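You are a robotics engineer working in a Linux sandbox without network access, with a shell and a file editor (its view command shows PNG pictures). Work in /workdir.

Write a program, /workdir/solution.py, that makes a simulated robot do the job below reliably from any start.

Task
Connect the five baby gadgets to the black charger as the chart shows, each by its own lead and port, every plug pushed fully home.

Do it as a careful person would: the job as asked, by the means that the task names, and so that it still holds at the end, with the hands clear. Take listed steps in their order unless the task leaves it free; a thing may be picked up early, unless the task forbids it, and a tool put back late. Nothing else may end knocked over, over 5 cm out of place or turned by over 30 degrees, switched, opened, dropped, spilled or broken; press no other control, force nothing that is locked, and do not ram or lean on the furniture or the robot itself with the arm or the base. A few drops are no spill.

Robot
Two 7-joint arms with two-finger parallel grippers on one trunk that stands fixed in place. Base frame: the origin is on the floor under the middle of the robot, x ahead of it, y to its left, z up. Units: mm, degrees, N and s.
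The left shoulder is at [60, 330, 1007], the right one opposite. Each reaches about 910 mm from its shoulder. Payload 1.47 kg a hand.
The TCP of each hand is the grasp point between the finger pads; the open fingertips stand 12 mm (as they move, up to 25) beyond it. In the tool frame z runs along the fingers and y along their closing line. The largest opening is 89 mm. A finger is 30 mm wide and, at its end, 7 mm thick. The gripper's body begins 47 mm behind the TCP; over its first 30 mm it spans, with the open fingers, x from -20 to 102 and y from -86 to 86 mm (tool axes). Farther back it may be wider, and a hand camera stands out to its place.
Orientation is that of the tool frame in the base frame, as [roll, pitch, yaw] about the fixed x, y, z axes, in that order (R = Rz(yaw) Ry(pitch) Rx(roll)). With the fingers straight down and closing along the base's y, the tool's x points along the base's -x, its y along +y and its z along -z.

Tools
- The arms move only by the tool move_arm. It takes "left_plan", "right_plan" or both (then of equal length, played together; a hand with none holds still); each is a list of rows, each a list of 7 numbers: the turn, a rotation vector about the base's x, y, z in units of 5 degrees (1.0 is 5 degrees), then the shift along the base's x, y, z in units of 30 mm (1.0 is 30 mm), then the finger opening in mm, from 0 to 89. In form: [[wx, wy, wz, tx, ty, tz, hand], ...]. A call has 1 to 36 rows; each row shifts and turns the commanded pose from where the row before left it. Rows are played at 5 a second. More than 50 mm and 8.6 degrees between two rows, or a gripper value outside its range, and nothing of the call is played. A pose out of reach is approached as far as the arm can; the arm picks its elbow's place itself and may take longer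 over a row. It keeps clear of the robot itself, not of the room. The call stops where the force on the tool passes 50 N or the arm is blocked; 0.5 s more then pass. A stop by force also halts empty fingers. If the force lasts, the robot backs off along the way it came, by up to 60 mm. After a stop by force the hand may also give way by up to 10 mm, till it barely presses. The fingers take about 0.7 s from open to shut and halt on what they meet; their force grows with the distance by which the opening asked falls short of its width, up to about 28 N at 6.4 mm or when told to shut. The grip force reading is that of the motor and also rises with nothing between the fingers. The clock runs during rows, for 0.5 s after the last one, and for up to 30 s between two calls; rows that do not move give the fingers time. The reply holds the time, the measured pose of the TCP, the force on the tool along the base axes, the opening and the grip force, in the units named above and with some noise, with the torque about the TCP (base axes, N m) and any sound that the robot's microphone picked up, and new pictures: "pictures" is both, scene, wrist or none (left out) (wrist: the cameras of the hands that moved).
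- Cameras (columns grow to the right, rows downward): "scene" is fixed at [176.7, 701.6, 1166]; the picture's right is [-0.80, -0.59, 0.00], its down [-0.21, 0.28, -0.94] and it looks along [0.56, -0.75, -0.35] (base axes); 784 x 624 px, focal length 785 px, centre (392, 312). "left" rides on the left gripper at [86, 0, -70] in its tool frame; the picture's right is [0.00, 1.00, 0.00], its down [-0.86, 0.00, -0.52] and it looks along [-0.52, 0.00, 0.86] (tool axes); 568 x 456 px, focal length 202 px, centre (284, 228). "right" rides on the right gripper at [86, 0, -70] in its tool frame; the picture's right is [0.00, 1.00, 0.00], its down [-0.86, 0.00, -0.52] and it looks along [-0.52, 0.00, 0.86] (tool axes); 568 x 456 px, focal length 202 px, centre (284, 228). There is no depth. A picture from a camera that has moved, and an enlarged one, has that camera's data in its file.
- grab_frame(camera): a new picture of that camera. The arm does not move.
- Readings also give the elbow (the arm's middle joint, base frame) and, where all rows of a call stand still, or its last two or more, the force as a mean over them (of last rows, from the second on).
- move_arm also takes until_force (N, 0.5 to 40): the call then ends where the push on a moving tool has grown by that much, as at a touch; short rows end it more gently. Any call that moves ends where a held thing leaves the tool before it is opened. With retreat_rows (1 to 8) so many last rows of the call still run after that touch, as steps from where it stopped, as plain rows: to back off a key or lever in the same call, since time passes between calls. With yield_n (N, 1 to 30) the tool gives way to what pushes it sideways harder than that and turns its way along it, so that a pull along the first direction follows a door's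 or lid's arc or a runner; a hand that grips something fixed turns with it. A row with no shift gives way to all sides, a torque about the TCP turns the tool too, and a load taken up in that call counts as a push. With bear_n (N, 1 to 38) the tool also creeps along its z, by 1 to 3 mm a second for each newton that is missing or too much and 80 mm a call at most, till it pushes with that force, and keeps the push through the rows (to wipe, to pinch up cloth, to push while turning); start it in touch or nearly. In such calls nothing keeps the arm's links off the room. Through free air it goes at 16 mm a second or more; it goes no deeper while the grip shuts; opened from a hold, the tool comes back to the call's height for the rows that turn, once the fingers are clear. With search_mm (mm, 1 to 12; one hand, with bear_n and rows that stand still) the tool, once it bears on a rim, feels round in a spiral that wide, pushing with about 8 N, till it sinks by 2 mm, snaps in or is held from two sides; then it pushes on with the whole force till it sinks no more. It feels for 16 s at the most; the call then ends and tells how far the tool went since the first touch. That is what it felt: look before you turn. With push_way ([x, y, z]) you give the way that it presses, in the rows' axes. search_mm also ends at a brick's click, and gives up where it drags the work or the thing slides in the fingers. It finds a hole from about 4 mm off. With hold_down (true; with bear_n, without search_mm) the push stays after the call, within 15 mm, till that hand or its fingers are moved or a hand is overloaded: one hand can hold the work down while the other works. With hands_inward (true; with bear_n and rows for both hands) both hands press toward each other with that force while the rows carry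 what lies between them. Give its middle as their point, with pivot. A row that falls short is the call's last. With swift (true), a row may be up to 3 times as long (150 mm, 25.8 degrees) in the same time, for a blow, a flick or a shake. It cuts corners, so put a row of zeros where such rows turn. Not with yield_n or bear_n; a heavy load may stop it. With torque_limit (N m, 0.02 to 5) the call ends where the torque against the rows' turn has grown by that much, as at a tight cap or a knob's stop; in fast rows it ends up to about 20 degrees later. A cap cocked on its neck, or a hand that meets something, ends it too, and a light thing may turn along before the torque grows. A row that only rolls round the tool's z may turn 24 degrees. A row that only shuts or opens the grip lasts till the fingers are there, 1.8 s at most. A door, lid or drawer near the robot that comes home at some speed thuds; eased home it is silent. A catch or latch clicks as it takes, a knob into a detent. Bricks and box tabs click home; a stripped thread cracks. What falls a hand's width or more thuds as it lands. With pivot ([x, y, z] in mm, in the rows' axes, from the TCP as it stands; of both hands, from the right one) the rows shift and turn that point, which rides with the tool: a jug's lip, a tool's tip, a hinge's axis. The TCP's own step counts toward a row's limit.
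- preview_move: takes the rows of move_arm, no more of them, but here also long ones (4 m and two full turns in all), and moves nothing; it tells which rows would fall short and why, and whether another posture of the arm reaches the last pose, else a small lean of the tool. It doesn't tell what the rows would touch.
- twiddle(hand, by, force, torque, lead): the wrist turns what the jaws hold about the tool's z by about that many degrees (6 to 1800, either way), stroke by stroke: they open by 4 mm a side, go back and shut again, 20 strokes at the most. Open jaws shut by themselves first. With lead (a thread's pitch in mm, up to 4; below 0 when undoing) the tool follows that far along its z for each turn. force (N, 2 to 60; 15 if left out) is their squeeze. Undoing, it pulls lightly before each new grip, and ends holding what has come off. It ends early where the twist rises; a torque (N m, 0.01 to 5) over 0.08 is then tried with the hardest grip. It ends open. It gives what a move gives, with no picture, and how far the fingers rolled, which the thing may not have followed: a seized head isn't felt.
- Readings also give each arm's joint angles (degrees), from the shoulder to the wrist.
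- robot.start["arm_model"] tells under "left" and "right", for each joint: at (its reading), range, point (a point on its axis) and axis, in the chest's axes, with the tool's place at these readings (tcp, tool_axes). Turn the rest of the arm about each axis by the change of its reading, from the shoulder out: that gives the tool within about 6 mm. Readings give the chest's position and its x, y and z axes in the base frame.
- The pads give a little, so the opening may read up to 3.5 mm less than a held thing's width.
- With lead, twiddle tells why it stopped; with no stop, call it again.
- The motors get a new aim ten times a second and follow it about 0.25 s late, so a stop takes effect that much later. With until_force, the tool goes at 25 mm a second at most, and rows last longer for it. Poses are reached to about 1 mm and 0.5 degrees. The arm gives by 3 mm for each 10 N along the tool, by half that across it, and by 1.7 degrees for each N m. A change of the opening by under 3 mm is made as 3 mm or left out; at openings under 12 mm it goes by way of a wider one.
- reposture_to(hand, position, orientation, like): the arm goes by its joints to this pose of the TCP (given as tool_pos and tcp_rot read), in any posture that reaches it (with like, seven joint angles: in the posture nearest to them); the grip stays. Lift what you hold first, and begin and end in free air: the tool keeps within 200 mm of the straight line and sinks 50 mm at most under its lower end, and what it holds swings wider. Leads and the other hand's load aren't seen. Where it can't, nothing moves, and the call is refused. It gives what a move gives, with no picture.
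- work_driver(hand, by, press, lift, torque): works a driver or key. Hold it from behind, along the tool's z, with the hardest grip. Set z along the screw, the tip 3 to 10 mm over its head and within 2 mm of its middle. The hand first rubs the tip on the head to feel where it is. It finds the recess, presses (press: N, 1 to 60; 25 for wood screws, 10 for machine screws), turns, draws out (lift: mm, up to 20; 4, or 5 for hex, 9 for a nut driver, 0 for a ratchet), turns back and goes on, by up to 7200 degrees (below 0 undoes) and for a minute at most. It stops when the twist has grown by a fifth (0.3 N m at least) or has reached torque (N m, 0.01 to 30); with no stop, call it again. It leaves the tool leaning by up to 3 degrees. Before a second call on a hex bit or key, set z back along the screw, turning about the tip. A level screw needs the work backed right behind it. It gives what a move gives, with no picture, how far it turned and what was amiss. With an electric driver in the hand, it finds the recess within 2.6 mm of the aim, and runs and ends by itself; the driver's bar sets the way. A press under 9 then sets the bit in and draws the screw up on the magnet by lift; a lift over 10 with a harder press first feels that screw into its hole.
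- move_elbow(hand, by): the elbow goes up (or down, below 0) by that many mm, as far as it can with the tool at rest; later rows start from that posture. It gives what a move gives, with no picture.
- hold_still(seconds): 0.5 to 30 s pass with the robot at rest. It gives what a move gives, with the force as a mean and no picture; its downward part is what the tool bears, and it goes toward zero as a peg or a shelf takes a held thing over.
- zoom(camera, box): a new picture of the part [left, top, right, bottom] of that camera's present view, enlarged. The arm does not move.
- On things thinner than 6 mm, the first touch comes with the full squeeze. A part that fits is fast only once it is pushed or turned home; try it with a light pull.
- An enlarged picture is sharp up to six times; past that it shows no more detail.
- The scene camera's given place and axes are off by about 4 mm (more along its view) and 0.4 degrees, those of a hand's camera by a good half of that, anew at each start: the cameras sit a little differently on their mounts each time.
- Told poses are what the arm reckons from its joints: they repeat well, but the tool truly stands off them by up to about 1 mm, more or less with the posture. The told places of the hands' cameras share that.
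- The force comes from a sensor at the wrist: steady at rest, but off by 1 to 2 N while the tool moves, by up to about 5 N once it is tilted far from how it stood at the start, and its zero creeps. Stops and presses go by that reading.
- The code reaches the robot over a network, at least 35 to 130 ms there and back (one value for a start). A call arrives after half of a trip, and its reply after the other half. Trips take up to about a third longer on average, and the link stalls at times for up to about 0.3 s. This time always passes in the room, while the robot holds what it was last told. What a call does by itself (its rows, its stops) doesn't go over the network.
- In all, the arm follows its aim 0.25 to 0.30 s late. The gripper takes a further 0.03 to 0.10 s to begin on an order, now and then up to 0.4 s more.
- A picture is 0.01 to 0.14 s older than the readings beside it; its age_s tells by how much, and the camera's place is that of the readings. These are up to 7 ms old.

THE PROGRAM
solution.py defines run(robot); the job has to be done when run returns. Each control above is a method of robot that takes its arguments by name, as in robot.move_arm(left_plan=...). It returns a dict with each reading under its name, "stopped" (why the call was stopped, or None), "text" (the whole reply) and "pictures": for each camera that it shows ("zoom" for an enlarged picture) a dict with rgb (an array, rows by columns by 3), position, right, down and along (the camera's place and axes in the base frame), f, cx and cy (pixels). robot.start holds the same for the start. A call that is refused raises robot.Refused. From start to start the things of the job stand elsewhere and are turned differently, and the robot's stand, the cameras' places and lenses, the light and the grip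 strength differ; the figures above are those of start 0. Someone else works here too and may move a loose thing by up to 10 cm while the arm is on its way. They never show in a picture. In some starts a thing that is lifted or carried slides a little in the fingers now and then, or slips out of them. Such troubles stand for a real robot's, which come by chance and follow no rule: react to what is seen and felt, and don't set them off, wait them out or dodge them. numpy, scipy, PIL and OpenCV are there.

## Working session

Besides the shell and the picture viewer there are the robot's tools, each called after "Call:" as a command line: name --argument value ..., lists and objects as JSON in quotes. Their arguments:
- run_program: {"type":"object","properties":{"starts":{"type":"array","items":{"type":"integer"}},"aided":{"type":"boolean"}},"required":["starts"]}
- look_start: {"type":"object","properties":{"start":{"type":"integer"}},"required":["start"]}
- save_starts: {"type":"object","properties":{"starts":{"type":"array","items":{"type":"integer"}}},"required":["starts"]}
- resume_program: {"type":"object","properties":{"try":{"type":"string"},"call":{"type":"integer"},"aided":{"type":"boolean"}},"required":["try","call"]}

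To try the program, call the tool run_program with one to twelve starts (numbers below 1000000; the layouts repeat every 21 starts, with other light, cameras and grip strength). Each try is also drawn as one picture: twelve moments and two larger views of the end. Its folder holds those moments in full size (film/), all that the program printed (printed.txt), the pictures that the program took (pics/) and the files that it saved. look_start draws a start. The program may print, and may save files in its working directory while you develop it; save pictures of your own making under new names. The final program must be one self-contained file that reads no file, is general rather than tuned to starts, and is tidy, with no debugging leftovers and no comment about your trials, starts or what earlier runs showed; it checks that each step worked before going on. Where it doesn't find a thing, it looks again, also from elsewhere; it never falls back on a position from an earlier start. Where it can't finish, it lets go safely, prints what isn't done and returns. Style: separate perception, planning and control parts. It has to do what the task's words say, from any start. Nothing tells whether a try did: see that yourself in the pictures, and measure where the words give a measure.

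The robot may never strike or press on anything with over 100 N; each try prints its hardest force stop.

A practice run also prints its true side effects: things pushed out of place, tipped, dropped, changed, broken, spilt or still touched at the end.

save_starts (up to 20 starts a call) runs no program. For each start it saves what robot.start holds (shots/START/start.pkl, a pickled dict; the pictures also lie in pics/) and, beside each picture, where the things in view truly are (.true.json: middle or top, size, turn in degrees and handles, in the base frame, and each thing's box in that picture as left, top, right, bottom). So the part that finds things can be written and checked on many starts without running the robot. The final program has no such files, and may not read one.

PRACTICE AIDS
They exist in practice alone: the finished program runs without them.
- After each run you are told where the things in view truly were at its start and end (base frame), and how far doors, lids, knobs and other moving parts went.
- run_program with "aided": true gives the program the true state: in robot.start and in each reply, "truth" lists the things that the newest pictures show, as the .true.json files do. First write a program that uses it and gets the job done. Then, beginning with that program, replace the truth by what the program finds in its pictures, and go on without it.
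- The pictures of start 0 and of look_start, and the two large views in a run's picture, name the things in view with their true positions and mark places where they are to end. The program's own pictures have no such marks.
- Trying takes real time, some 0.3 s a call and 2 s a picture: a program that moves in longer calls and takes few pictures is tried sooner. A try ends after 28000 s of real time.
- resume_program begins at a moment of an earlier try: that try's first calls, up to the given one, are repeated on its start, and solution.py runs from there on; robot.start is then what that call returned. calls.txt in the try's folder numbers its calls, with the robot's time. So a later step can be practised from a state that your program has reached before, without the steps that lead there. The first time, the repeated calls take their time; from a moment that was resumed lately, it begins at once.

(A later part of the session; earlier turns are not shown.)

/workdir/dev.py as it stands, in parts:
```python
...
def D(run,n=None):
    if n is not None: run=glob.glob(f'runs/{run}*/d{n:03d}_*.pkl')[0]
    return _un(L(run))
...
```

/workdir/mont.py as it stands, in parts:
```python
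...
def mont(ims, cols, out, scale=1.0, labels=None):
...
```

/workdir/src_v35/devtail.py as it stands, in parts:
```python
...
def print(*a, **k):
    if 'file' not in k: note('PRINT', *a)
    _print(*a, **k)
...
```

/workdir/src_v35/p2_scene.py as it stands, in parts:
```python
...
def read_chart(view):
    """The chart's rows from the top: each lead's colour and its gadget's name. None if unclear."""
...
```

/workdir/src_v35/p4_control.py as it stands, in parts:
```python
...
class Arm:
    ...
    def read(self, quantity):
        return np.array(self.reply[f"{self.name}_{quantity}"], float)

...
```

```bash
cd /workdir && python ev.py 030; grep -n "pick\|PRINT\|lay down\|survey \|preview" runs/030_start295/log.txt | cut -c1-260 | tail -60
```

```text
030_start204 777s | 68:Hp | 106:Hb | 145:Sy ok | 183:Ly ok | 222:Sb ok | 264:Lb ok | 303:Hr | 342:Sr ok | 384:Lr ok | 424:Sg ok | 462:Lg ok | 504:Lp ok | 543:Sp ok PRINT All ten plugs are home.
030_start217 605s | 57:Sy ok | 95:Ly ok | 134:Sb ok | 177:Lbm LAY | 202:Lb ok | 242:Lr ok | 281:Sr ok | 320:Sg ok | 358:Lg ok | 403:Lpm | 409:Sp ok | 451:Lpm LAY | 479:Lp ok PRINT All ten plugs are home.
030_start233 634s | 58:Hg | 99:Ly ok | 137:Sy ok | 175:Sb ok | 215:Lb ok | 255:Lr ok | 294:Sr ok | 334:Sp ok | 372:Lp ok | 413:Lg ok | 451:Sg ok PRINT All ten plugs are home.
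030_start281 692s | 58:Hb | 96:Hy | 136:Lr ok | 177:Sr ok | 216:Sg ok | 253:Lg ok | 291:Ly ok | 331:Sy ok | 370:Lb ok | 408:Sb ok | 446:Sp ok | 484:Lp ok PRINT All ten plugs are home.
030_start295 990s | 56:Hg | 95:Ly ok | 132:Sy ok | 170:Sb ok | 208:Hr | 248:Lb ok | 286:Lr ok | 324:Sr LAY | 350:Sr ok | 389:Sp ok | 426:Sg ok | 464:Lg ok | 508:Lpm LAY | 539:Lpm LAY | 570:Lpm LAY | 601:Lpm LAY | 632:Lpm LAY | 663:Lpm LAY | 694:Lpm LAY | 725:Lpm LAY | 756:Lpm LAY | 787:Lpm LAY large purple plug
030_start299 748s | 58:Hb | 96:Hg | 135:Sy ok | 173:Ly ok | 213:Lr ok | 255:Sr ok | 297:Lg ROLL | 328:Lp ok | 366:Sp ok | 405:Lb ok | 443:Sb ok | 484:Lg ok | 522:Sg ok PRINT All ten plugs are home.
030_start336 744s | 58:Hg | 97:Sy ok | 136:Ly ok | 174:Sb ok | 214:Lb ok | 255:Lr LAY | 285:Hr | 325:Lr ok | 364:Sr ok | 405:Lg ok | 444:Sg ok | 480:Sp ok | 518:Lp ok PRINT All ten plugs are home.
030_start339 616s | 72:Hb | 111:Sr ok | 152:Lr ok | 193:Sg ok | 230:Lg ok | 270:Ly ok | 310:Sy ok | 346:Sp ok | 385:Lp ok | 426:Lb ok | 466:Sb ok PRINT All ten plugs are home.
030_start340 661s | 58:Hb | 97:Sy ok | 137:Ly ok | 176:Lb ok | 216:Sb ok | 257:Lr ok | 297:Sr ok | 336:Sg ok | 374:Lg ok | 414:Sp ok | 453:Lp f ok PRINT All ten plugs are home.
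030_start342 594s | 58:Hp | 97:Sy ok | 135:Ly ok | 173:Sb ok | 214:Lb ok | 254:Lr ok | 294:Sr ok | 332:Sg ok | 369:Lg ok | 409:Lp ok | 448:Sp ok PRINT All ten plugs are home.
030_start345 787s | 56:Hg | 95:Ly ok | 133:Sy ok | 172:Lb ok | 210:Sb ok | 252:Lr ok | 292:Sr ok | 333:Lp ok | 371:Sp ok | 425:Sgm | 447:Sgm LAY | 472:Hg | 512:Lg ok | 551:Sg ok PRINT All ten plugs are home.
030_start347 700s | 94:Hb | 133:Ly ok | 171:Sy ok | 210:Lr ok | 252:Sr ok | 294:Sg ok | 332:Lg ok | 373:Lb ok | 413:Sb ok | 453:Sp ok | 491:Lp ok PRINT All ten plugs are home.
272:[539 696s] pick large purple plug left 0.0 MOVE
279:[550 711s]   lay down [581.9 -51.8 746.1   0.    0.    0. ]
282:[563 726s] survey lp[580, -50, 40]21
285:[565 728s]   preview left hand would fall short: row 9 (row 9: the arm is stretched; short by 7.0 mm and 0.0 degrees; no clear posture reaches the last pose from here; it does with the tool turned by [0.0, -15.0, 0.0] degrees about the base axes)
286:[567 730s]   preview right hand would fall short: row 9 (row 9: the arm is stretched; short by 4.0 mm and 0.0 degrees; no clear posture reaches the last pose from here; it does with the tool turned by [11.0, -11.0, 1.0] degrees about the base axes)
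287:[568 730s]   preview right hand would fall short: row 12, 13, 14 (row 12: joint 7 at its end (1 is at the shoulder); short by 7.0 mm and 3.0 degrees; no clear posture reaches the last pose from here; it does with the tool turned by [11.0, -11.0, 1.0] degre
288:[569 730s]   preview left hand would fall short: row 9, 10, 11, 12, 13, 14, 15, 16 (row 9: joint 7 at its end (1 is at the shoulder); short by 3.0 mm and 4.0 degrees; no clear posture reaches the last pose from here; it does with the tool turned by [0.0, -
289:[570 730s] pick large purple plug left 0.0 MOVE
296:[581 744s]   lay down [581.9 -51.8 746.1   0.    0.    0. ]
299:[594 758s] survey lp[579, -50, 40]22
302:[596 760s]   preview left hand would fall short: row 9 (row 9: the arm is stretched; short by 6.0 mm and 0.0 degrees; no clear posture reaches the last pose from here; it does with the tool turned by [0.0, -15.0, 0.0] degrees about the base axes)
303:[598 762s]   preview right hand would fall short: row 9 (row 9: the arm is stretched; short by 4.0 mm and 0.0 degrees; no clear posture reaches the last pose from here; it does with the tool turned by [11.0, -11.0, 1.0] degrees about the base axes)
304:[599 762s]   preview right hand would fall short: row 12, 13, 14 (row 12: joint 7 at its end (1 is at the shoulder); short by 8.0 mm and 3.0 degrees; no clear posture reaches the last pose from here; it does with the tool turned by [11.0, -11.0, 1.0] degre
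305:[600 762s]   preview left hand would fall short: row 9, 10, 11, 12, 13, 14, 15, 16 (row 9: joint 7 at its end (1 is at the shoulder); short by 3.0 mm and 4.0 degrees; no clear posture reaches the last pose from here; it does with the tool turned by [0.0, -
306:[601 762s] pick large purple plug left 0.0 MOVE
313:[612 776s]   lay down [581.9 -51.8 746.1   0.    0.    0. ]
316:[625 792s] survey lp[579, -49, 39]22
319:[627 794s]   preview left hand would fall short: row 9 (row 9: the arm is stretched; short by 7.0 mm and 0.0 degrees; no clear posture reaches the last pose from here; it does with the tool turned by [0.0, -15.0, 0.0] degrees about the base axes)
320:[629 796s]   preview right hand would fall short: row 9 (row 9: the arm is stretched; short by 4.0 mm and 0.0 degrees; no clear posture reaches the last pose from here; it does with the tool turned by [10.0, -11.0, 1.0] degrees about the base axes)
321:[630 796s]   preview right hand would fall short: row 12, 13, 14 (row 12: joint 7 at its end (1 is at the shoulder); short by 8.0 mm and 3.0 degrees; no clear posture reaches the last pose from here; it does with the tool turned by [10.0, -11.0, 1.0] degre
322:[631 796s]   preview left hand would fall short: row 10, 11, 12, 13, 14, 15, 16 (row 10: joint 7 at its end (1 is at the shoulder); short by 39.0 mm and 43.0 degrees; no clear posture reaches the last pose from here; it does with the tool turned by [0.0, -
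323:[632 796s] pick large purple plug left 0.0 MOVE
330:[643 810s]   lay down [581.9 -51.8 746.1   0.    0.    0. ]
333:[656 825s] survey lp[579, -49, 38]22
336:[658 827s]   preview left hand would fall short: row 9 (row 9: the arm is stretched; short by 6.0 mm and 0.0 degrees; no clear posture reaches the last pose from here; it does with the tool turned by [0.0, -15.0, 0.0] degrees about the base axes)
337:[660 828s]   preview right hand would fall short: row 9 (row 9: the arm is stretched; short by 4.0 mm and 0.0 degrees; no clear posture reaches the last pose from here; it does with the tool turned by [11.0, -11.0, 1.0] degrees about the base axes)
338:[661 828s]   preview right hand would fall short: row 12, 13, 14 (row 12: joint 7 at its end (1 is at the shoulder); short by 8.0 mm and 3.0 degrees; no clear posture reaches the last pose from here; it does with the tool turned by [11.0, -11.0, 1.0] degre
339:[662 828s]   preview left hand would fall short: row 10, 11, 12, 13, 14, 15, 16 (row 10: joint 7 at its end (1 is at the shoulder); short by 39.0 mm and 42.0 degrees; no clear posture reaches the last pose from here; it does with the tool turned by [0.0, -
340:[663 828s] pick large purple plug left 0.0 MOVE
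347:[674 842s]   lay down [581.9 -51.8 746.1   0.    0.    0. ]
350:[687 857s] survey lp[578, -49, 39]22
353:[689 859s]   preview left hand would fall short: row 9 (row 9: the arm is stretched; short by 6.0 mm and 0.0 degrees; no clear posture reaches the last pose from here; it does with the tool turned by [0.0, -15.0, 0.0] degrees about the base axes)
354:[691 861s]   preview right hand would fall short: row 9 (row 9: the arm is stretched; short by 5.0 mm and 0.0 degrees; no clear posture reaches the last pose from here; it does with the tool turned by [11.0, -11.0, 1.0] degrees about the base axes)
355:[692 861s]   preview right hand would fall short: row 12, 13, 14 (row 12: joint 7 at its end (1 is at the shoulder); short by 8.0 mm and 3.0 degrees; no clear posture reaches the last pose from here; it does with the tool turned by [11.0, -11.0, 1.0] degre
356:[693 861s]   preview left hand would fall short: row 10, 11, 12, 13, 14, 15, 16 (row 10: joint 7 at its end (1 is at the shoulder); short by 39.0 mm and 43.0 degrees; no clear posture reaches the last pose from here; it does with the tool turned by [0.0, -
357:[694 861s] pick large purple plug left 0.0 MOVE
364:[705 876s]   lay down [581.9 -51.8 746.1   0.    0.    0. ]
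367:[718 891s] survey lp[579, -50, 35]22
370:[720 893s]   preview left hand would fall short: row 9 (row 9: the arm is stretched; short by 7.0 mm and 0.0 degrees; no clear posture reaches the last pose from here; it does with the tool turned by [0.0, -15.0, 0.0] degrees about the base axes)
371:[722 895s]   preview right hand would fall short: row 9 (row 9: the arm is stretched; short by 4.0 mm and 0.0 degrees; no clear posture reaches the last pose from here; it does with the tool turned by [11.0, -11.0, 1.0] degrees about the base axes)
372:[723 895s]   preview right hand would fall short: row 12, 13, 14 (row 12: joint 7 at its end (1 is at the shoulder); short by 8.0 mm and 3.0 degrees; no clear posture reaches the last pose from here; it does with the tool turned by [11.0, -11.0, 1.0] degre
373:[724 895s]   preview left hand would fall short: row 10, 11, 12, 13, 14, 15, 16 (row 10: joint 7 at its end (1 is at the shoulder); short by 37.0 mm and 40.0 degrees; no clear posture reaches the last pose from here; it does with the tool turned by [0.0, -
374:[725 895s] pick large purple plug left 0.0 MOVE
381:[736 909s]   lay down [581.9 -51.8 746.1   0.    0.    0. ]
384:[749 923s] survey lp[578, -48, 36]22
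387:[751 925s]   preview left hand would fall short: row 9 (row 9: the arm is stretched; short by 7.0 mm and 0.0 degrees; no clear posture reaches the last pose from here; it does with the tool turned by [0.0, -15.0, 0.0] degrees about the base axes)
388:[753 926s]   preview right hand would fall short: row 9 (row 9: the arm is stretched; short by 3.0 mm and 0.0 degrees; no clear posture reaches the last pose from here; it does with the tool turned by [11.0, -11.0, 1.0] degrees about the base axes)
389:[754 926s]   preview right hand would fall short: row 12, 13, 14 (row 12: joint 7 at its end (1 is at the shoulder); short by 9.0 mm and 3.0 degrees; no clear posture reaches the last pose from here; it does with the tool turned by [11.0, -11.0, 1.0] degre
390:[755 926s]   preview left hand would fall short: row 10, 11, 12, 13, 14, 15, 16 (row 10: joint 7 at its end (1 is at the shoulder); short by 38.0 mm and 41.0 degrees; no clear posture reaches the last pose from here; it does with the tool turned by [0.0, -
391:[756 926s] pick large purple plug left 0.0 MOVE
398:[767 941s]   lay down [581.9 -51.8 746.1   0.    0.    0. ]
401:[780 956s] survey lp[579, -50, 37]22
404:[782 959s]   preview left hand would fall short: row 9 (row 9: the arm is stretched; short by 7.0 mm and 0.0 degrees; no clear posture reaches the last pose from here; it does with the tool turned by [0.0, -15.0, 0.0] degrees about the base axes)
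405:[784 961s]   preview right hand would fall short: row 9 (row 9: the arm is stretched; short by 5.0 mm and 0.0 degrees; no clear posture reaches the last pose from here; it does with the tool turned by [11.0, -11.0, 1.0] degrees about the base axes)
406:[785 961s]   preview right hand would fall short: row 12, 13, 14 (row 12: joint 7 at its end (1 is at the shoulder); short by 8.0 mm and 3.0 degrees; no clear posture reaches the last pose from here; it does with the tool turned by [11.0, -11.0, 1.0] degre
407:[786 961s]   preview left hand would fall short: row 10, 11, 12, 13, 14, 15, 16 (row 10: joint 7 at its end (1 is at the shoulder); short by 38.0 mm and 41.0 degrees; no clear posture reaches the last pose from here; it does with the tool turned by [0.0, -
408:[787 961s] pick large purple plug left 0.0 MOVE
415:[798 976s]   lay down [581.9 -61.8 746.1   0.    0.    0. ]
418:[811 990s] survey lp[579, -59, 33]22
419:[811 990s] PRINT Not pushed home: large purple plug
```

```bash
cd /workdir && cat show.py lg.sh; grep -n "chart\|likeness" runs/030_start347/log.txt; ls runs/030_start347 | head -20
```

```text
exec(open('dev.py').read())
def surveys(run,cols=2,out='v/a.png',k=0.85,pick=None):
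    ims=[];lb=[]
    for i,f in enumerate(sorted(glob.glob(f'runs/{run}*/d*_survey.pkl'))):
        if pick is not None and i not in pick: continue
        d=D(f); b=d['bench']; face=b.face(b.middle)
        m=TableMap(d['views'],b.table,(face-260,b.middle-480),(face+25,b.middle+480))
        ims.append(np.clip(m.rgb[::-1,::-1,::-1],0,255).astype(np.uint8)); lb.append(f.split('/')[-1][:4])
    mont(ims,cols,out,k,lb)
if __name__=='__main__':
    surveys(sys.argv[1],pick=eval(sys.argv[2]) if len(sys.argv)>2 else None)
#!/bin/bash
# usage: lg.sh run from_call to_call [extra grep -v]
awk -v a=$2 -v b=$3 '{n=substr($1,2)+0} n>=a && n<=b' runs/$1/log.txt | grep -v "dump\|checkpoint\|@ before${4:+\\|$4}" | sed -E 's/np.float64\(([0-9.-]{1,5})[0-9]*\)/\1/g; s/array//g; s/ +/ /g; s/stopped in row [0-9]+ \((left|right) hand\): //; s/the force on the tool changed by as much as.*/UF/; s/Grasp\(pose=//; s/landing_opening/lo/; s/\[ /[/g' | cut -c1-230
27:[87 120s]     dump 7 chart
28:[87 120s] likeness [1 0 3 2 4] [91. 92. 89. 90. 95.]
calls.txt
d001_cal.pkl
d002_cal.pkl
d003_row.pkl
d004_row.pkl
d005_row.pkl
d006_row.pkl
d007_chart.pkl
d008_survey.pkl
d009_lifted.pkl
d010_survey.pkl
d011_lying.pkl
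d012_held.pkl
d013_held.pkl
d014_survey.pkl
d015_lying.pkl
d016_held.pkl
d017_held.pkl
d018_survey.pkl
d019_lying.pkl
```

```bash
cd /workdir && cat > x6.py <<'EOF'
exec(open('dev.py').read())
ims=[];lb=[]
for r in ('030_start347','030_start342'):
    f=sorted(glob.glob(f'runs/{r}/d*_chart.pkl'))[-1]; d=D(f)
    ims.append(np.ascontiguousarray(d['view'].rgb[::-1,::-1,::-1])); lb.append(r)
    print(r,[c for c,_ in read_chart(d['view'])])
mont(ims,2,'v/a.png',1.2,lb)
EOF
python x6.py; ./lg.sh 030_start295 500 545; ./lg.sh 030_start217 398 482 "adv\|held\|fits\|touch"; grep -h likeness runs/030*/log.txt
```

```text
030_start347 ['yellow', 'blue', 'green', 'red', 'purple']
030_start342 ['yellow', 'blue', 'green', 'red', 'purple']
[501 653s] survey lp[578, 43, 90]17
[501 653s] order [0.] p:l0.0
[501 653s] options
[503 655s] preview left hand would fall short: row 11 (row 11: the arm is stretched; short by 7.0 mm and 0.0 degrees; no clear posture reaches the last pose from here; it does with the tool turned by [0.0, -15.0, 0.0] degrees abou
[505 657s] preview right hand would fall short: row 13, 14, 15 (row 13: joint 7 at its end (1 is at the shoulder); short by 4.0 mm and 4.0 degrees; no clear posture reaches the last pose from here; it does with the tool turned by 
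[506 657s] preview right hand would fall short: row 2, 3, 4, 5, 6, 7, 11 (row 2: joint 7 at its end (1 is at the shoulder); short by 27.0 mm and 7.0 degrees; no clear posture reaches the last pose from here; it does with the tool 
[508 658s] pick large purple plug left 0.0 MOVE
[510 663s] fits 0.90 l0 [577.2, 48.6, 746.4, 89.5, 0.4, -0.1] 0.49 l1 [576.9, 45.2, 749.0, 103.9, -1.8, 5.7]
[512 665s] fits 0.90 l0 [577.2, 48.6, 746.7, 89.2, -0.2, -0.2] 0.42 l1 [577.0, 48.1, 746.8, 104.3, -15.7, 7.3]
[515 670s] touch True 1.19 1.19 [0.1 0.7 -0.2] ([577.1, 40.2, 766.4, 89.2, 7. , 0. ]), opening=30.0, cost=0.0, over_cord=np.False_)
[518 673s] held 18.0 was [6. -0. -22.5 0. -7.3 -0. ] is [6.2 -0. -22.4 -0. -7.7 0.2] 0.98
[519 675s] lay down [581.9 -51.8 746.1 0. 0. 0. ]
[532 691s] survey lp[580, -51, 39]22
[532 691s] order [0.3] p:l0.3
[532 691s] options
[534 694s] preview left hand would fall short: row 9 (row 9: the arm is stretched; short by 7.0 mm and 0.0 degrees; no clear posture reaches the last pose from here; it does with the tool turned by [0.0, -15.0, 0.0] degrees about 
[536 696s] preview right hand would fall short: row 9 (row 9: the arm is stretched; short by 4.0 mm and 0.0 degrees; no clear posture reaches the last pose from here; it does with the tool turned by [11.0, -11.0, 1.0] degrees abou
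[537 696s] preview right hand would fall short: row 12, 13, 14 (row 12: joint 7 at its end (1 is at the shoulder); short by 8.0 mm and 3.0 degrees; no clear posture reaches the last pose from here; it does with the tool turned by 
[538 696s] preview left hand would fall short: row 9, 10, 11, 12, 13, 14, 15, 16 (row 9: joint 7 at its end (1 is at the shoulder); short by 3.0 mm and 4.0 degrees; no clear posture reaches the last pose from here; it does with th
[539 696s] pick large purple plug left 0.0 MOVE
[541 699s] fits 0.89 l0 [581.2, -47.5, 746.7, 34.9, 0.0, -3.1] 0.41 l1 [578.4, -50.0, 749.6, 26.9, 3.0, -19.3]
[543 700s] fits 0.84 l0 [581.0, -47.8, 746.7, 35.2, -0.6, -0.7] 0.36 l1 [580.4, -48.5, 746.6, 19.2, -11.8, -8.5]
[398 479s] preview left hand would fall short: row 11 (row 11: the arm is stretched; short by 31.0 mm and 0.0 degrees; no clear posture reaches the last pose from here; it does with the tool turned by [0.0, -30.0, 0.0] degrees abo
[400 481s] preview right hand would fall short: row 15 (row 15: joint 7 at its end (1 is at the shoulder); short by 47.0 mm and 0.0 degrees; another posture of the arm reaches the last pose)
[401 481s] preview right hand would fall short: row 3, 4, 5, 6, 7, 8 (row 3: joint 7 at its end (1 is at the shoulder); short by 93.0 mm and 23.0 degrees; another posture of the arm reaches the last pose)
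[403 482s] pick large purple plug left 0.0 MOVE
[408 483s] survey lp[561, 24, 97]19 sp[627, -412, -82]14
[408 483s] order [0.] p:l0.3/s0.0
[408 483s] options Lp0.31
[409 483s] pick small purple plug right 0.0 
[425 508s] socket 1 [-0. 0.6 0.3] 0.9
[427 510s] aim 8.9 [-0.7 -0.3 -0.2 0. 0. 0.1]
[436 518s] push True 14.3/11/-0,2* 14.4/14/0,3* e14.4/3/0,1 14.0
[444 522s] survey lp[561, 2, 90]18
[444 522s] order [0.] p:l0.0
[444 522s] options
[446 524s] preview left hand would fall short: row 11 (row 11: the arm is stretched; short by 31.0 mm and 0.0 degrees; no clear posture reaches the last pose from here; it does with the tool turned by [0.0, -30.0, 0.0] degrees abo
[448 526s] preview right hand would fall short: row 15 (row 15: joint 7 at its end (1 is at the shoulder); short by 46.0 mm and 0.0 degrees; another posture of the arm reaches the last pose)
[449 526s] preview right hand would fall short: row 3, 4, 5, 6, 7, 8 (row 3: joint 7 at its end (1 is at the shoulder); short by 62.0 mm and 16.0 degrees; another posture of the arm reaches the last pose)
[451 528s] pick large purple plug left 0.0 MOVE
[462 542s] lay down [580.3 -89.1 745.7 0. 0. 0. ]
[475 559s] survey lp[580, -85, 41]22
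[475 559s] order [0.3] p:l0.3
[475 559s] options
[477 562s] preview left hand would fall short: row 9 (row 9: the arm is stretched; short by 32.0 mm and 0.0 degrees; no clear posture reaches the last pose from here; it does with the tool turned by [0.0, -30.0, 0.0] degrees about
[479 563s] pick large purple plug right 0.0 
[61 85s] likeness [1 0 3 2 4] [91. 95. 91. 92. 95.]
[51 77s] likeness [1 0 3 2 4] [93. 92. 92. 91. 95.]
[51 73s] likeness [1 0 3 2 4] [92. 94. 93. 95. 97.]
[51 72s] likeness [1 0 3 2 4] [93. 92. 92. 90. 95.]
[51 72s] likeness [1 0 3 2 4] [92. 93. 93. 93. 96.]
[51 70s] likeness [1 0 3 2 4] [94. 92. 86. 87. 92.]
[51 71s] likeness [1 0 3 2 4] [94. 93. 91. 92. 95.]
[65 83s] likeness [1 0 3 2 4] [92. 94. 93. 93. 94.]
[51 73s] likeness [1 0 3 2 4] [94. 94. 92. 93. 96.]
[51 68s] likeness [1 0 3 2 4] [92. 94. 92. 93. 94.]
[51 70s] likeness [1 0 3 2 4] [94. 93. 93. 92. 94.]
[87 120s] likeness [1 0 3 2 4] [91. 92. 89. 90. 95.]
```

View /workdir/v/a.png

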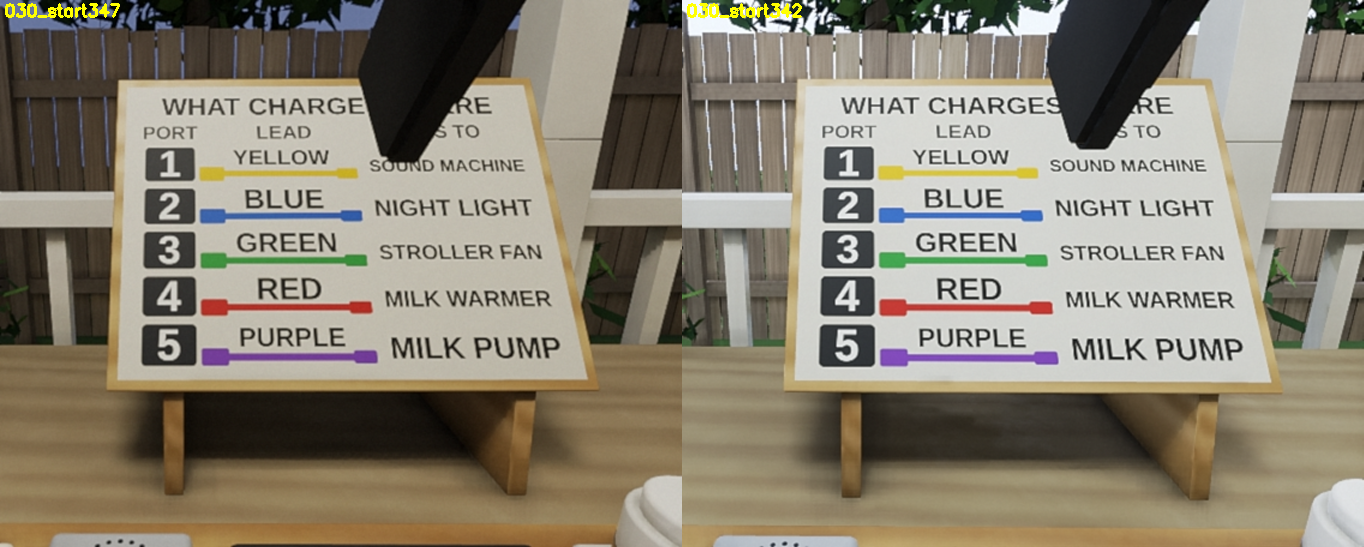

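```bash
cd /workdir && ./lg.sh 030_start347 20 260 "fits\|touch" | cut -c1-420 | head -90; ./lg.sh 030_start347 486 540 "fits\|touch"; head -c 1500 runs/030_start347/states.txt | head -2; tail -1 runs/030_start347/states.txt
```

```text
[22 29s] seat [659.7 251. 776.9] [665.5 250.8 791.4 -0. 24.7 0.2] [-2.8 0.9 1.4]
[25 36s] seat [679.5 365.7 776.1] [665.8 366.4 790.2 -0.1 24.8 -0.2] [-3. 0.4 1.5]
[30 46s] seat [686.5 -83.8 779.3] [664.6 -84.1 789.6 0.1 24.4 -0.1] [-1.5 0.1 0.3]
[33 52s] seat [689. -191.9 776.5] [664.6 -188.2 789.9 0.1 24.5 0. ] [0.3 -0.1 0.1]
[36 58s] seat [675.7 -297.7 776.4] [664.8 -296.9 791.4 0.1 24.6 -0.1] [-2.8 -0.9 1.1]
[48 69s] sockets ('r', [690.4, 362.5, 777.6]) ('f', [691.0, 249.6, 777.1]) ('p', [687.8, 156.8, 779.1]) ('p', [687.6, 119.0, 779.2]) ('p', [687.7, 81.3, 779.2]) ('p', [685.6, 43.2, 780.6]) ('p', [687.3, 5.6, 778.9]) ('r', [687.5, 
[51 77s] seat [687.7 81.3 779.2] [665.4 80.1 790. -0.1 24.6 0.3] [-1.1 -0.2 0.6]
[57 88s] seat [687.5 -83.4 778.8] [664.3 -82.6 791. 0.2 24.8 -0.1] [-1. 0.1 1. ]
[69 99s] sockets ('r', [691.6, 362.3, 776.7]) ('f', [690.6, 249.4, 777.4]) ('p', [689.9, 156.2, 778.3]) ('p', [688.0, 118.8, 778.9]) ('p', [688.0, 80.9, 779.0]) ('p', [686.7, 43.0, 780.0]) ('p', [687.2, 5.4, 779.2]) ('r', [687.5, 
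[72 106s] seat [688. 80.9 779. ] [665.4 79.7 789.7 0. 24.6 0.3] [-0.7 0.5 0.4]
[84 116s] sockets ('r', [691.3, 362.7, 776.8]) ('f', [691.0, 249.7, 776.9]) ('p', [690.7, 156.2, 777.3]) ('p', [688.0, 118.8, 778.7]) ('p', [688.0, 81.0, 779.0]) ('p', [686.3, 43.0, 780.3]) ('p', [687.2, 5.4, 779.0]) ('r', [687.4,
[87 120s] likeness [1 0 3 2 4] [91. 92. 89. 90. 95.]
[89 127s] reposture left [0.1 3.6 5.9 104.4 0.2 77.2 -174. ] 127.4
[94 130s] survey ly[639, 120, -84]19 sy[618, 413, 92]15 lb[609, -229, -92]17 sb[607, 193, 89]13 lg[533, 273, 93]17 sg[580, -146, -76]14 lr[626, -64, 89]18 sr[627, -356, -87]15 lp[515, 66, 99]19 sp[585, -368, -82]14
[94 130s] order [2.9] y:l0.2/s0.4 b:l2.5/s1.7 r:l0.2/s0.8 g:l2.9/s0.8 p:l0.0/s0.0
[94 130s] options Dy2.97 Lb1.54 Db2.22 Lg2.99 Dg2.88
[94 130s] pick Hoist blue both [606.9 193.2 609.2 -228.8] [573.1 500.8 573.1 78.8] 0 0.0
[103 152s] took 14.0
[111 162s] took 17.8
[132 200s] survey ly[639, 120, -84]19 sy[618, 414, 94]15 lb[574, 79, -90]17 sb[575, 502, 90]13 lg[533, 273, 94]17 sg[580, -146, -75]14 lr[627, -65, 88]19 sr[628, -358, -88]15 lp[515, 66, 98]19 sp[586, -369, -81]14
[132 200s] order [0.7] y:l0.2/s0.4 r:l0.2/s0.8 g:l0.7/s0.2 b:l0.2/s0.5 p:l0.0/s0.0
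[132 200s] options
[133 200s] pick large yellow plug left 360.0 
[143 219s] held 18.9 was [4.7 -0. -25.7 0. -7.2 -7.3] is [4.8 0. -25.4 0. -7. -8.2] 0.99
[149 230s] held 18.5 was [4.8 0. -25.4 0. -7. -8.2] is [4.7 -0. -25.7 -0. -7.5 -4.4] 0.99
[149 230s] socket 1 [-0. 0.7 0.1] 0.99
[151 233s] aim 59.69 [-0.3 0.1 -0.9 -0. -0.1 -0.1]
[154 235s] adv 1.5 56.4/0/0,0 59.7/0/0,1 60.6/2/0,1
[155 236s] adv 12 61.9/5/0,1
[159 240s] adv 32.0 62.4/9/1,3 63.9/10/1,2 64.8/14/1,4 68.8/10/1,2*
[162 242s] push True 69.1/12/1,2* 69.2/16/1,3* e69.2/2/-1,0 18.5
[170 248s] survey sy[591, 376, 67]14 lb[574, 79, -90]17 sb[575, 502, 91]13 lg[533, 273, 91]17 sg[580, -146, -75]14 lr[627, -65, 88]19 sr[628, -357, -87]15 lp[515, 66, 98]19 sp[586, -369, -81]14
[170 248s] order [0.8] y:s0.2 r:l0.2/s0.8 g:l0.7/s0.2 b:l0.2/s0.5 p:l0.0/s0.0 y>b
[170 248s] options
[171 248s] pick small yellow plug left 0.0 
[182 272s] held 14.0 was [5.9 0. -27.8 -0. -13.5 -0. ] is [5.5 0. -28. -0. -13.2 0. ] 0.99
[188 284s] held 14.0 was [5.5 0. -28. -0. -13.2 0. ] is [5.6 -0. -27.9 -0. -13.3 0. ] 1.0
[188 284s] socket 1 [-0. 0.6 0.6] 0.93
[190 287s] aim 58.55 [0.1 -0.3 0.2 -0.2 0.3 -0.1]
[193 289s] adv 1.5 55.7/0/-0,-0 57.2/1/0,-1 59.5/3/-0,0
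[196 292s] adv 12 60.1/6/-0,1 60.5/10/0,3 61.7/12/1,3
[198 294s] adv 32.0 63.8/13/1,2 65.7/13/1,2*
[200 296s] push True 65.8/18/1,4* e65.8/3/-1,0 14.0
[208 300s] survey lb[574, 76, -90]17 sb[575, 499, 92]13 lg[533, 273, 93]17 sg[580, -146, -75]14 lr[627, -65, 88]19 sr[628, -357, -89]15 lp[515, 66, 97]19 sp[586, -369, -81]14
[208 300s] order [0.6] r:l0.2/s0.8 g:l0.7/s0.2 b:l0.3/s0.5 p:l0.0/s0.0 y>b
[208 300s] options
[210 306s] pick large red plug left 0.0 
[220 320s] held 18.9 was [6.5 0. -25.2 -0. -7. 5.2] is [6.5 -0. -25.1 -0. -6.8 7.7] 0.95
[226 333s] held 18.9 was [6.5 -0. -25.1 -0. -6.8 7.7] is [6.6 -0. -25.1 -0. -6.7 7. ] 0.98
[226 333s] socket 1 [0. -1.3 0.1] 0.97
[228 336s] aim 54.78 [-0.4 0.1 -0.4 0.3 -0. 0.2]
[233 340s] adv 1.5 51.9/0/0,0 54.1/0/0,0 56.4/0/-0,0 58.1/0/-0,0 59.4/3/1,-1
[235 342s] adv 12 60.4/6/2,1 60.8/10/3,1
[240 346s] adv 32.0 61.2/13/3,3 62.6/15/3,3 62.7/19/4,4 63.9/18/4,3 67.1/15/1,1*
[243 349s] push True 67.5/20/2,2* 67.6/22/3,3* e67.6/2/-1,0 18.9
[247 356s] short right [640.1 -220.2 971.3 -360. -5. 0. ] [-0.2 -2.8 -1.1 0. 0.1 -0. ] None [-0.2 -0.2 0.3] [42.1 35.7 -46.8 76.9 25.3 83. 175.7]
[251 356s] survey lb[574, 76, -89]17 sb[575, 499, 92]13 lg[533, 273, 94]18 sg[580, -146, -75]14 sr[577, -211, -75]14 lp[514, 66, 98]19 sp[586, -370, -81]14
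[251 356s] order [0.6] r:s0.3 g:l0.7/s0.2 b:l0.2/s0.5 p:l0.0/s0.0 y>b r>g
[251 356s] options Lp0.82
[252 356s] pick small red plug right 0.0 
[489 652s] survey lp[514, 56, 92]18
[489 652s] order [0.] p:l0.0
[489 652s] options
[491 654s] pick large purple plug left 0.0 
[501 668s] held 17.8 was [6.5 0. -22.5 -0. -8.4 0. ] is [6.5 -0. -22.3 -0. -7.8 0.1] 0.99
[507 680s] held 17.8 was [6.5 -0. -22.3 -0. -7.8 0. ] is [6.6 0. -22.2 0. -7.8 -0.1] 0.97
[507 680s] socket 1 [0. -0.4 -0.7] 0.97
[509 682s] aim 53.76 [-0.1 0.5 -0.8 0.1 -0.2 0.1]
[514 687s] adv 1.5 51.0/0/0,-0 53.0/0/0,0 54.5/1/0,0 57.4/0/0,-0 58.1/3/-0,-1
[515 688s] adv 12 59.4/6/0,-2
[520 692s] adv 32.0 60.0/10/2,0 61.3/12/3,1 62.1/17/4,2 62.6/17/2,1 66.7/14/1,0*
[522 694s] push True 66.7/18/3,2* e66.7/2/0,-1 17.8
[530 700s] survey
[530 700s] PRINT All ten plugs are home.
87 {'corr': {1: [[0.9999959762708485, 0.00283657811118632, 3.559117496489302e-05, 1.9292695131397377], [-0.002836467140076564, 0.9999920444127159, -0.0028045615414824553, -0.46786873512506066], [-4.3546249696238146e-05, 0.0028044493034881583, 0.9999960665761782, 0.25887950231421847], [0.0, 0.0, 0.0, 1.0]], -1: [[0.999999113287983, 0.0013304938399558315, 5.6651476816191785e-05, -0.8081299328595267], [-0.0013304384479862757, 0.9999986475864113, -0.0009668292945726218, -1.40667480891401], [-5.793776062068242e-05, 0.0009667530659705762, 0.9999995310157529, -0.88979936552027], [0.0, 0.0, 0.0, 1.0]]}, 'table': 741.2934622520891, 'sockets': [([691.3310598379286, 362.74775439623266, 776.7675966307567], 'round'), ([690.9682577053054, 249.67708984845527, 776.8878228650361], 'flat'), ([690.6917468161716, 156.19243418642532, 777.3293902348823], 'port'), ([688.0222767297113, 118.79041654126239, 778.7288808602045], 'port'), ([688.039895344463, 81.0040365850411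, 778.9699555088739], 'port'), ([687.2186733911051, 5.398494686931764, 779.0266233538448], 'port'), ([686.3013848060201, 43.028347882507376, 780.2682192025519], 'port'), ([687.3926164020675, -83.3395739823082, 779.233817343192], 'round'), ([689.9276359401446, -191.76978571746918, 776.4746359823332], 'flat'), ([690.5806104136511, -303.12071746292645, 776.379994072665], 'flat')], 'leads': [('yellow', 250.0, [('large', 2, False), ('small', 1, False)]), ('blue', 250.0, [('large', 3, False), ('small', 0, False)]), ('green', 250.0, [('large525 {'corr': {1: [[0.9999959762708485, 0.00283657811118632, 3.559117496489302e-05, 1.9292695131397377], [-0.002836467140076564, 0.9999920444127159, -0.0028045615414824553, -0.46786873512506066], [-4.3546249696238146e-05, 0.0028044493034881583, 0.9999960665761782, 0.25887950231421847], [0.0, 0.0, 0.0, 1.0]], -1: [[0.999999113287983, 0.0013304938399558315, 5.6651476816191785e-05, -0.8081299328595267], [-0.0013304384479862757, 0.9999986475864113, -0.0009668292945726218, -1.40667480891401], [-5.793776062068242e-05, 0.0009667530659705762, 0.9999995310157529, -0.88979936552027], [0.0, 0.0, 0.0, 1.0]]}, 'table': 741.2934622520891, 'sockets': [([691.3310598379286, 362.9670885771342, 776.7675966307567], 'round'), ([690.9682577053054, 250.28583904122092, 776.8878228650361], 'flat'), ([690.6917468161716, 155.34746006766693, 777.3293902348823], 'port'), ([688.0222767297113, 117.945442422504, 778.7288808602045], 'port'), ([688.039895344463, 80.15906246628272, 778.9699555088739], 'port'), ([687.2186733911051, 4.55352056817337, 779.0266233538448], 'port'), ([686.3013848060201, 42.18337376374898, 780.2682192025519], 'port'), ([687.3926164020675, -83.69254121622073, 779.233817343192], 'round'), ([689.9276359401446, -192.6209644040348, 776.4746359823332], 'flat'),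 ([690.5806104136511, -303.6396709510572, 776.379994072665], 'flat')], 'leads': [('yellow', 294.7581183245208, [('large', 2, True), ('small', 1, True)]), ('blue', 423.8183952098093, [('large', 3, True), ('small', 0, True)]), ('green', 422.23954018298815, [('large', 4, True), ('small', 8, True)]), ('red', 292.663064552431, [('large', 5, True), ('small', 7, True)]), ('purple', 441.5536630830632, [('large', 6, True), ('small', 9, True)])]}
```

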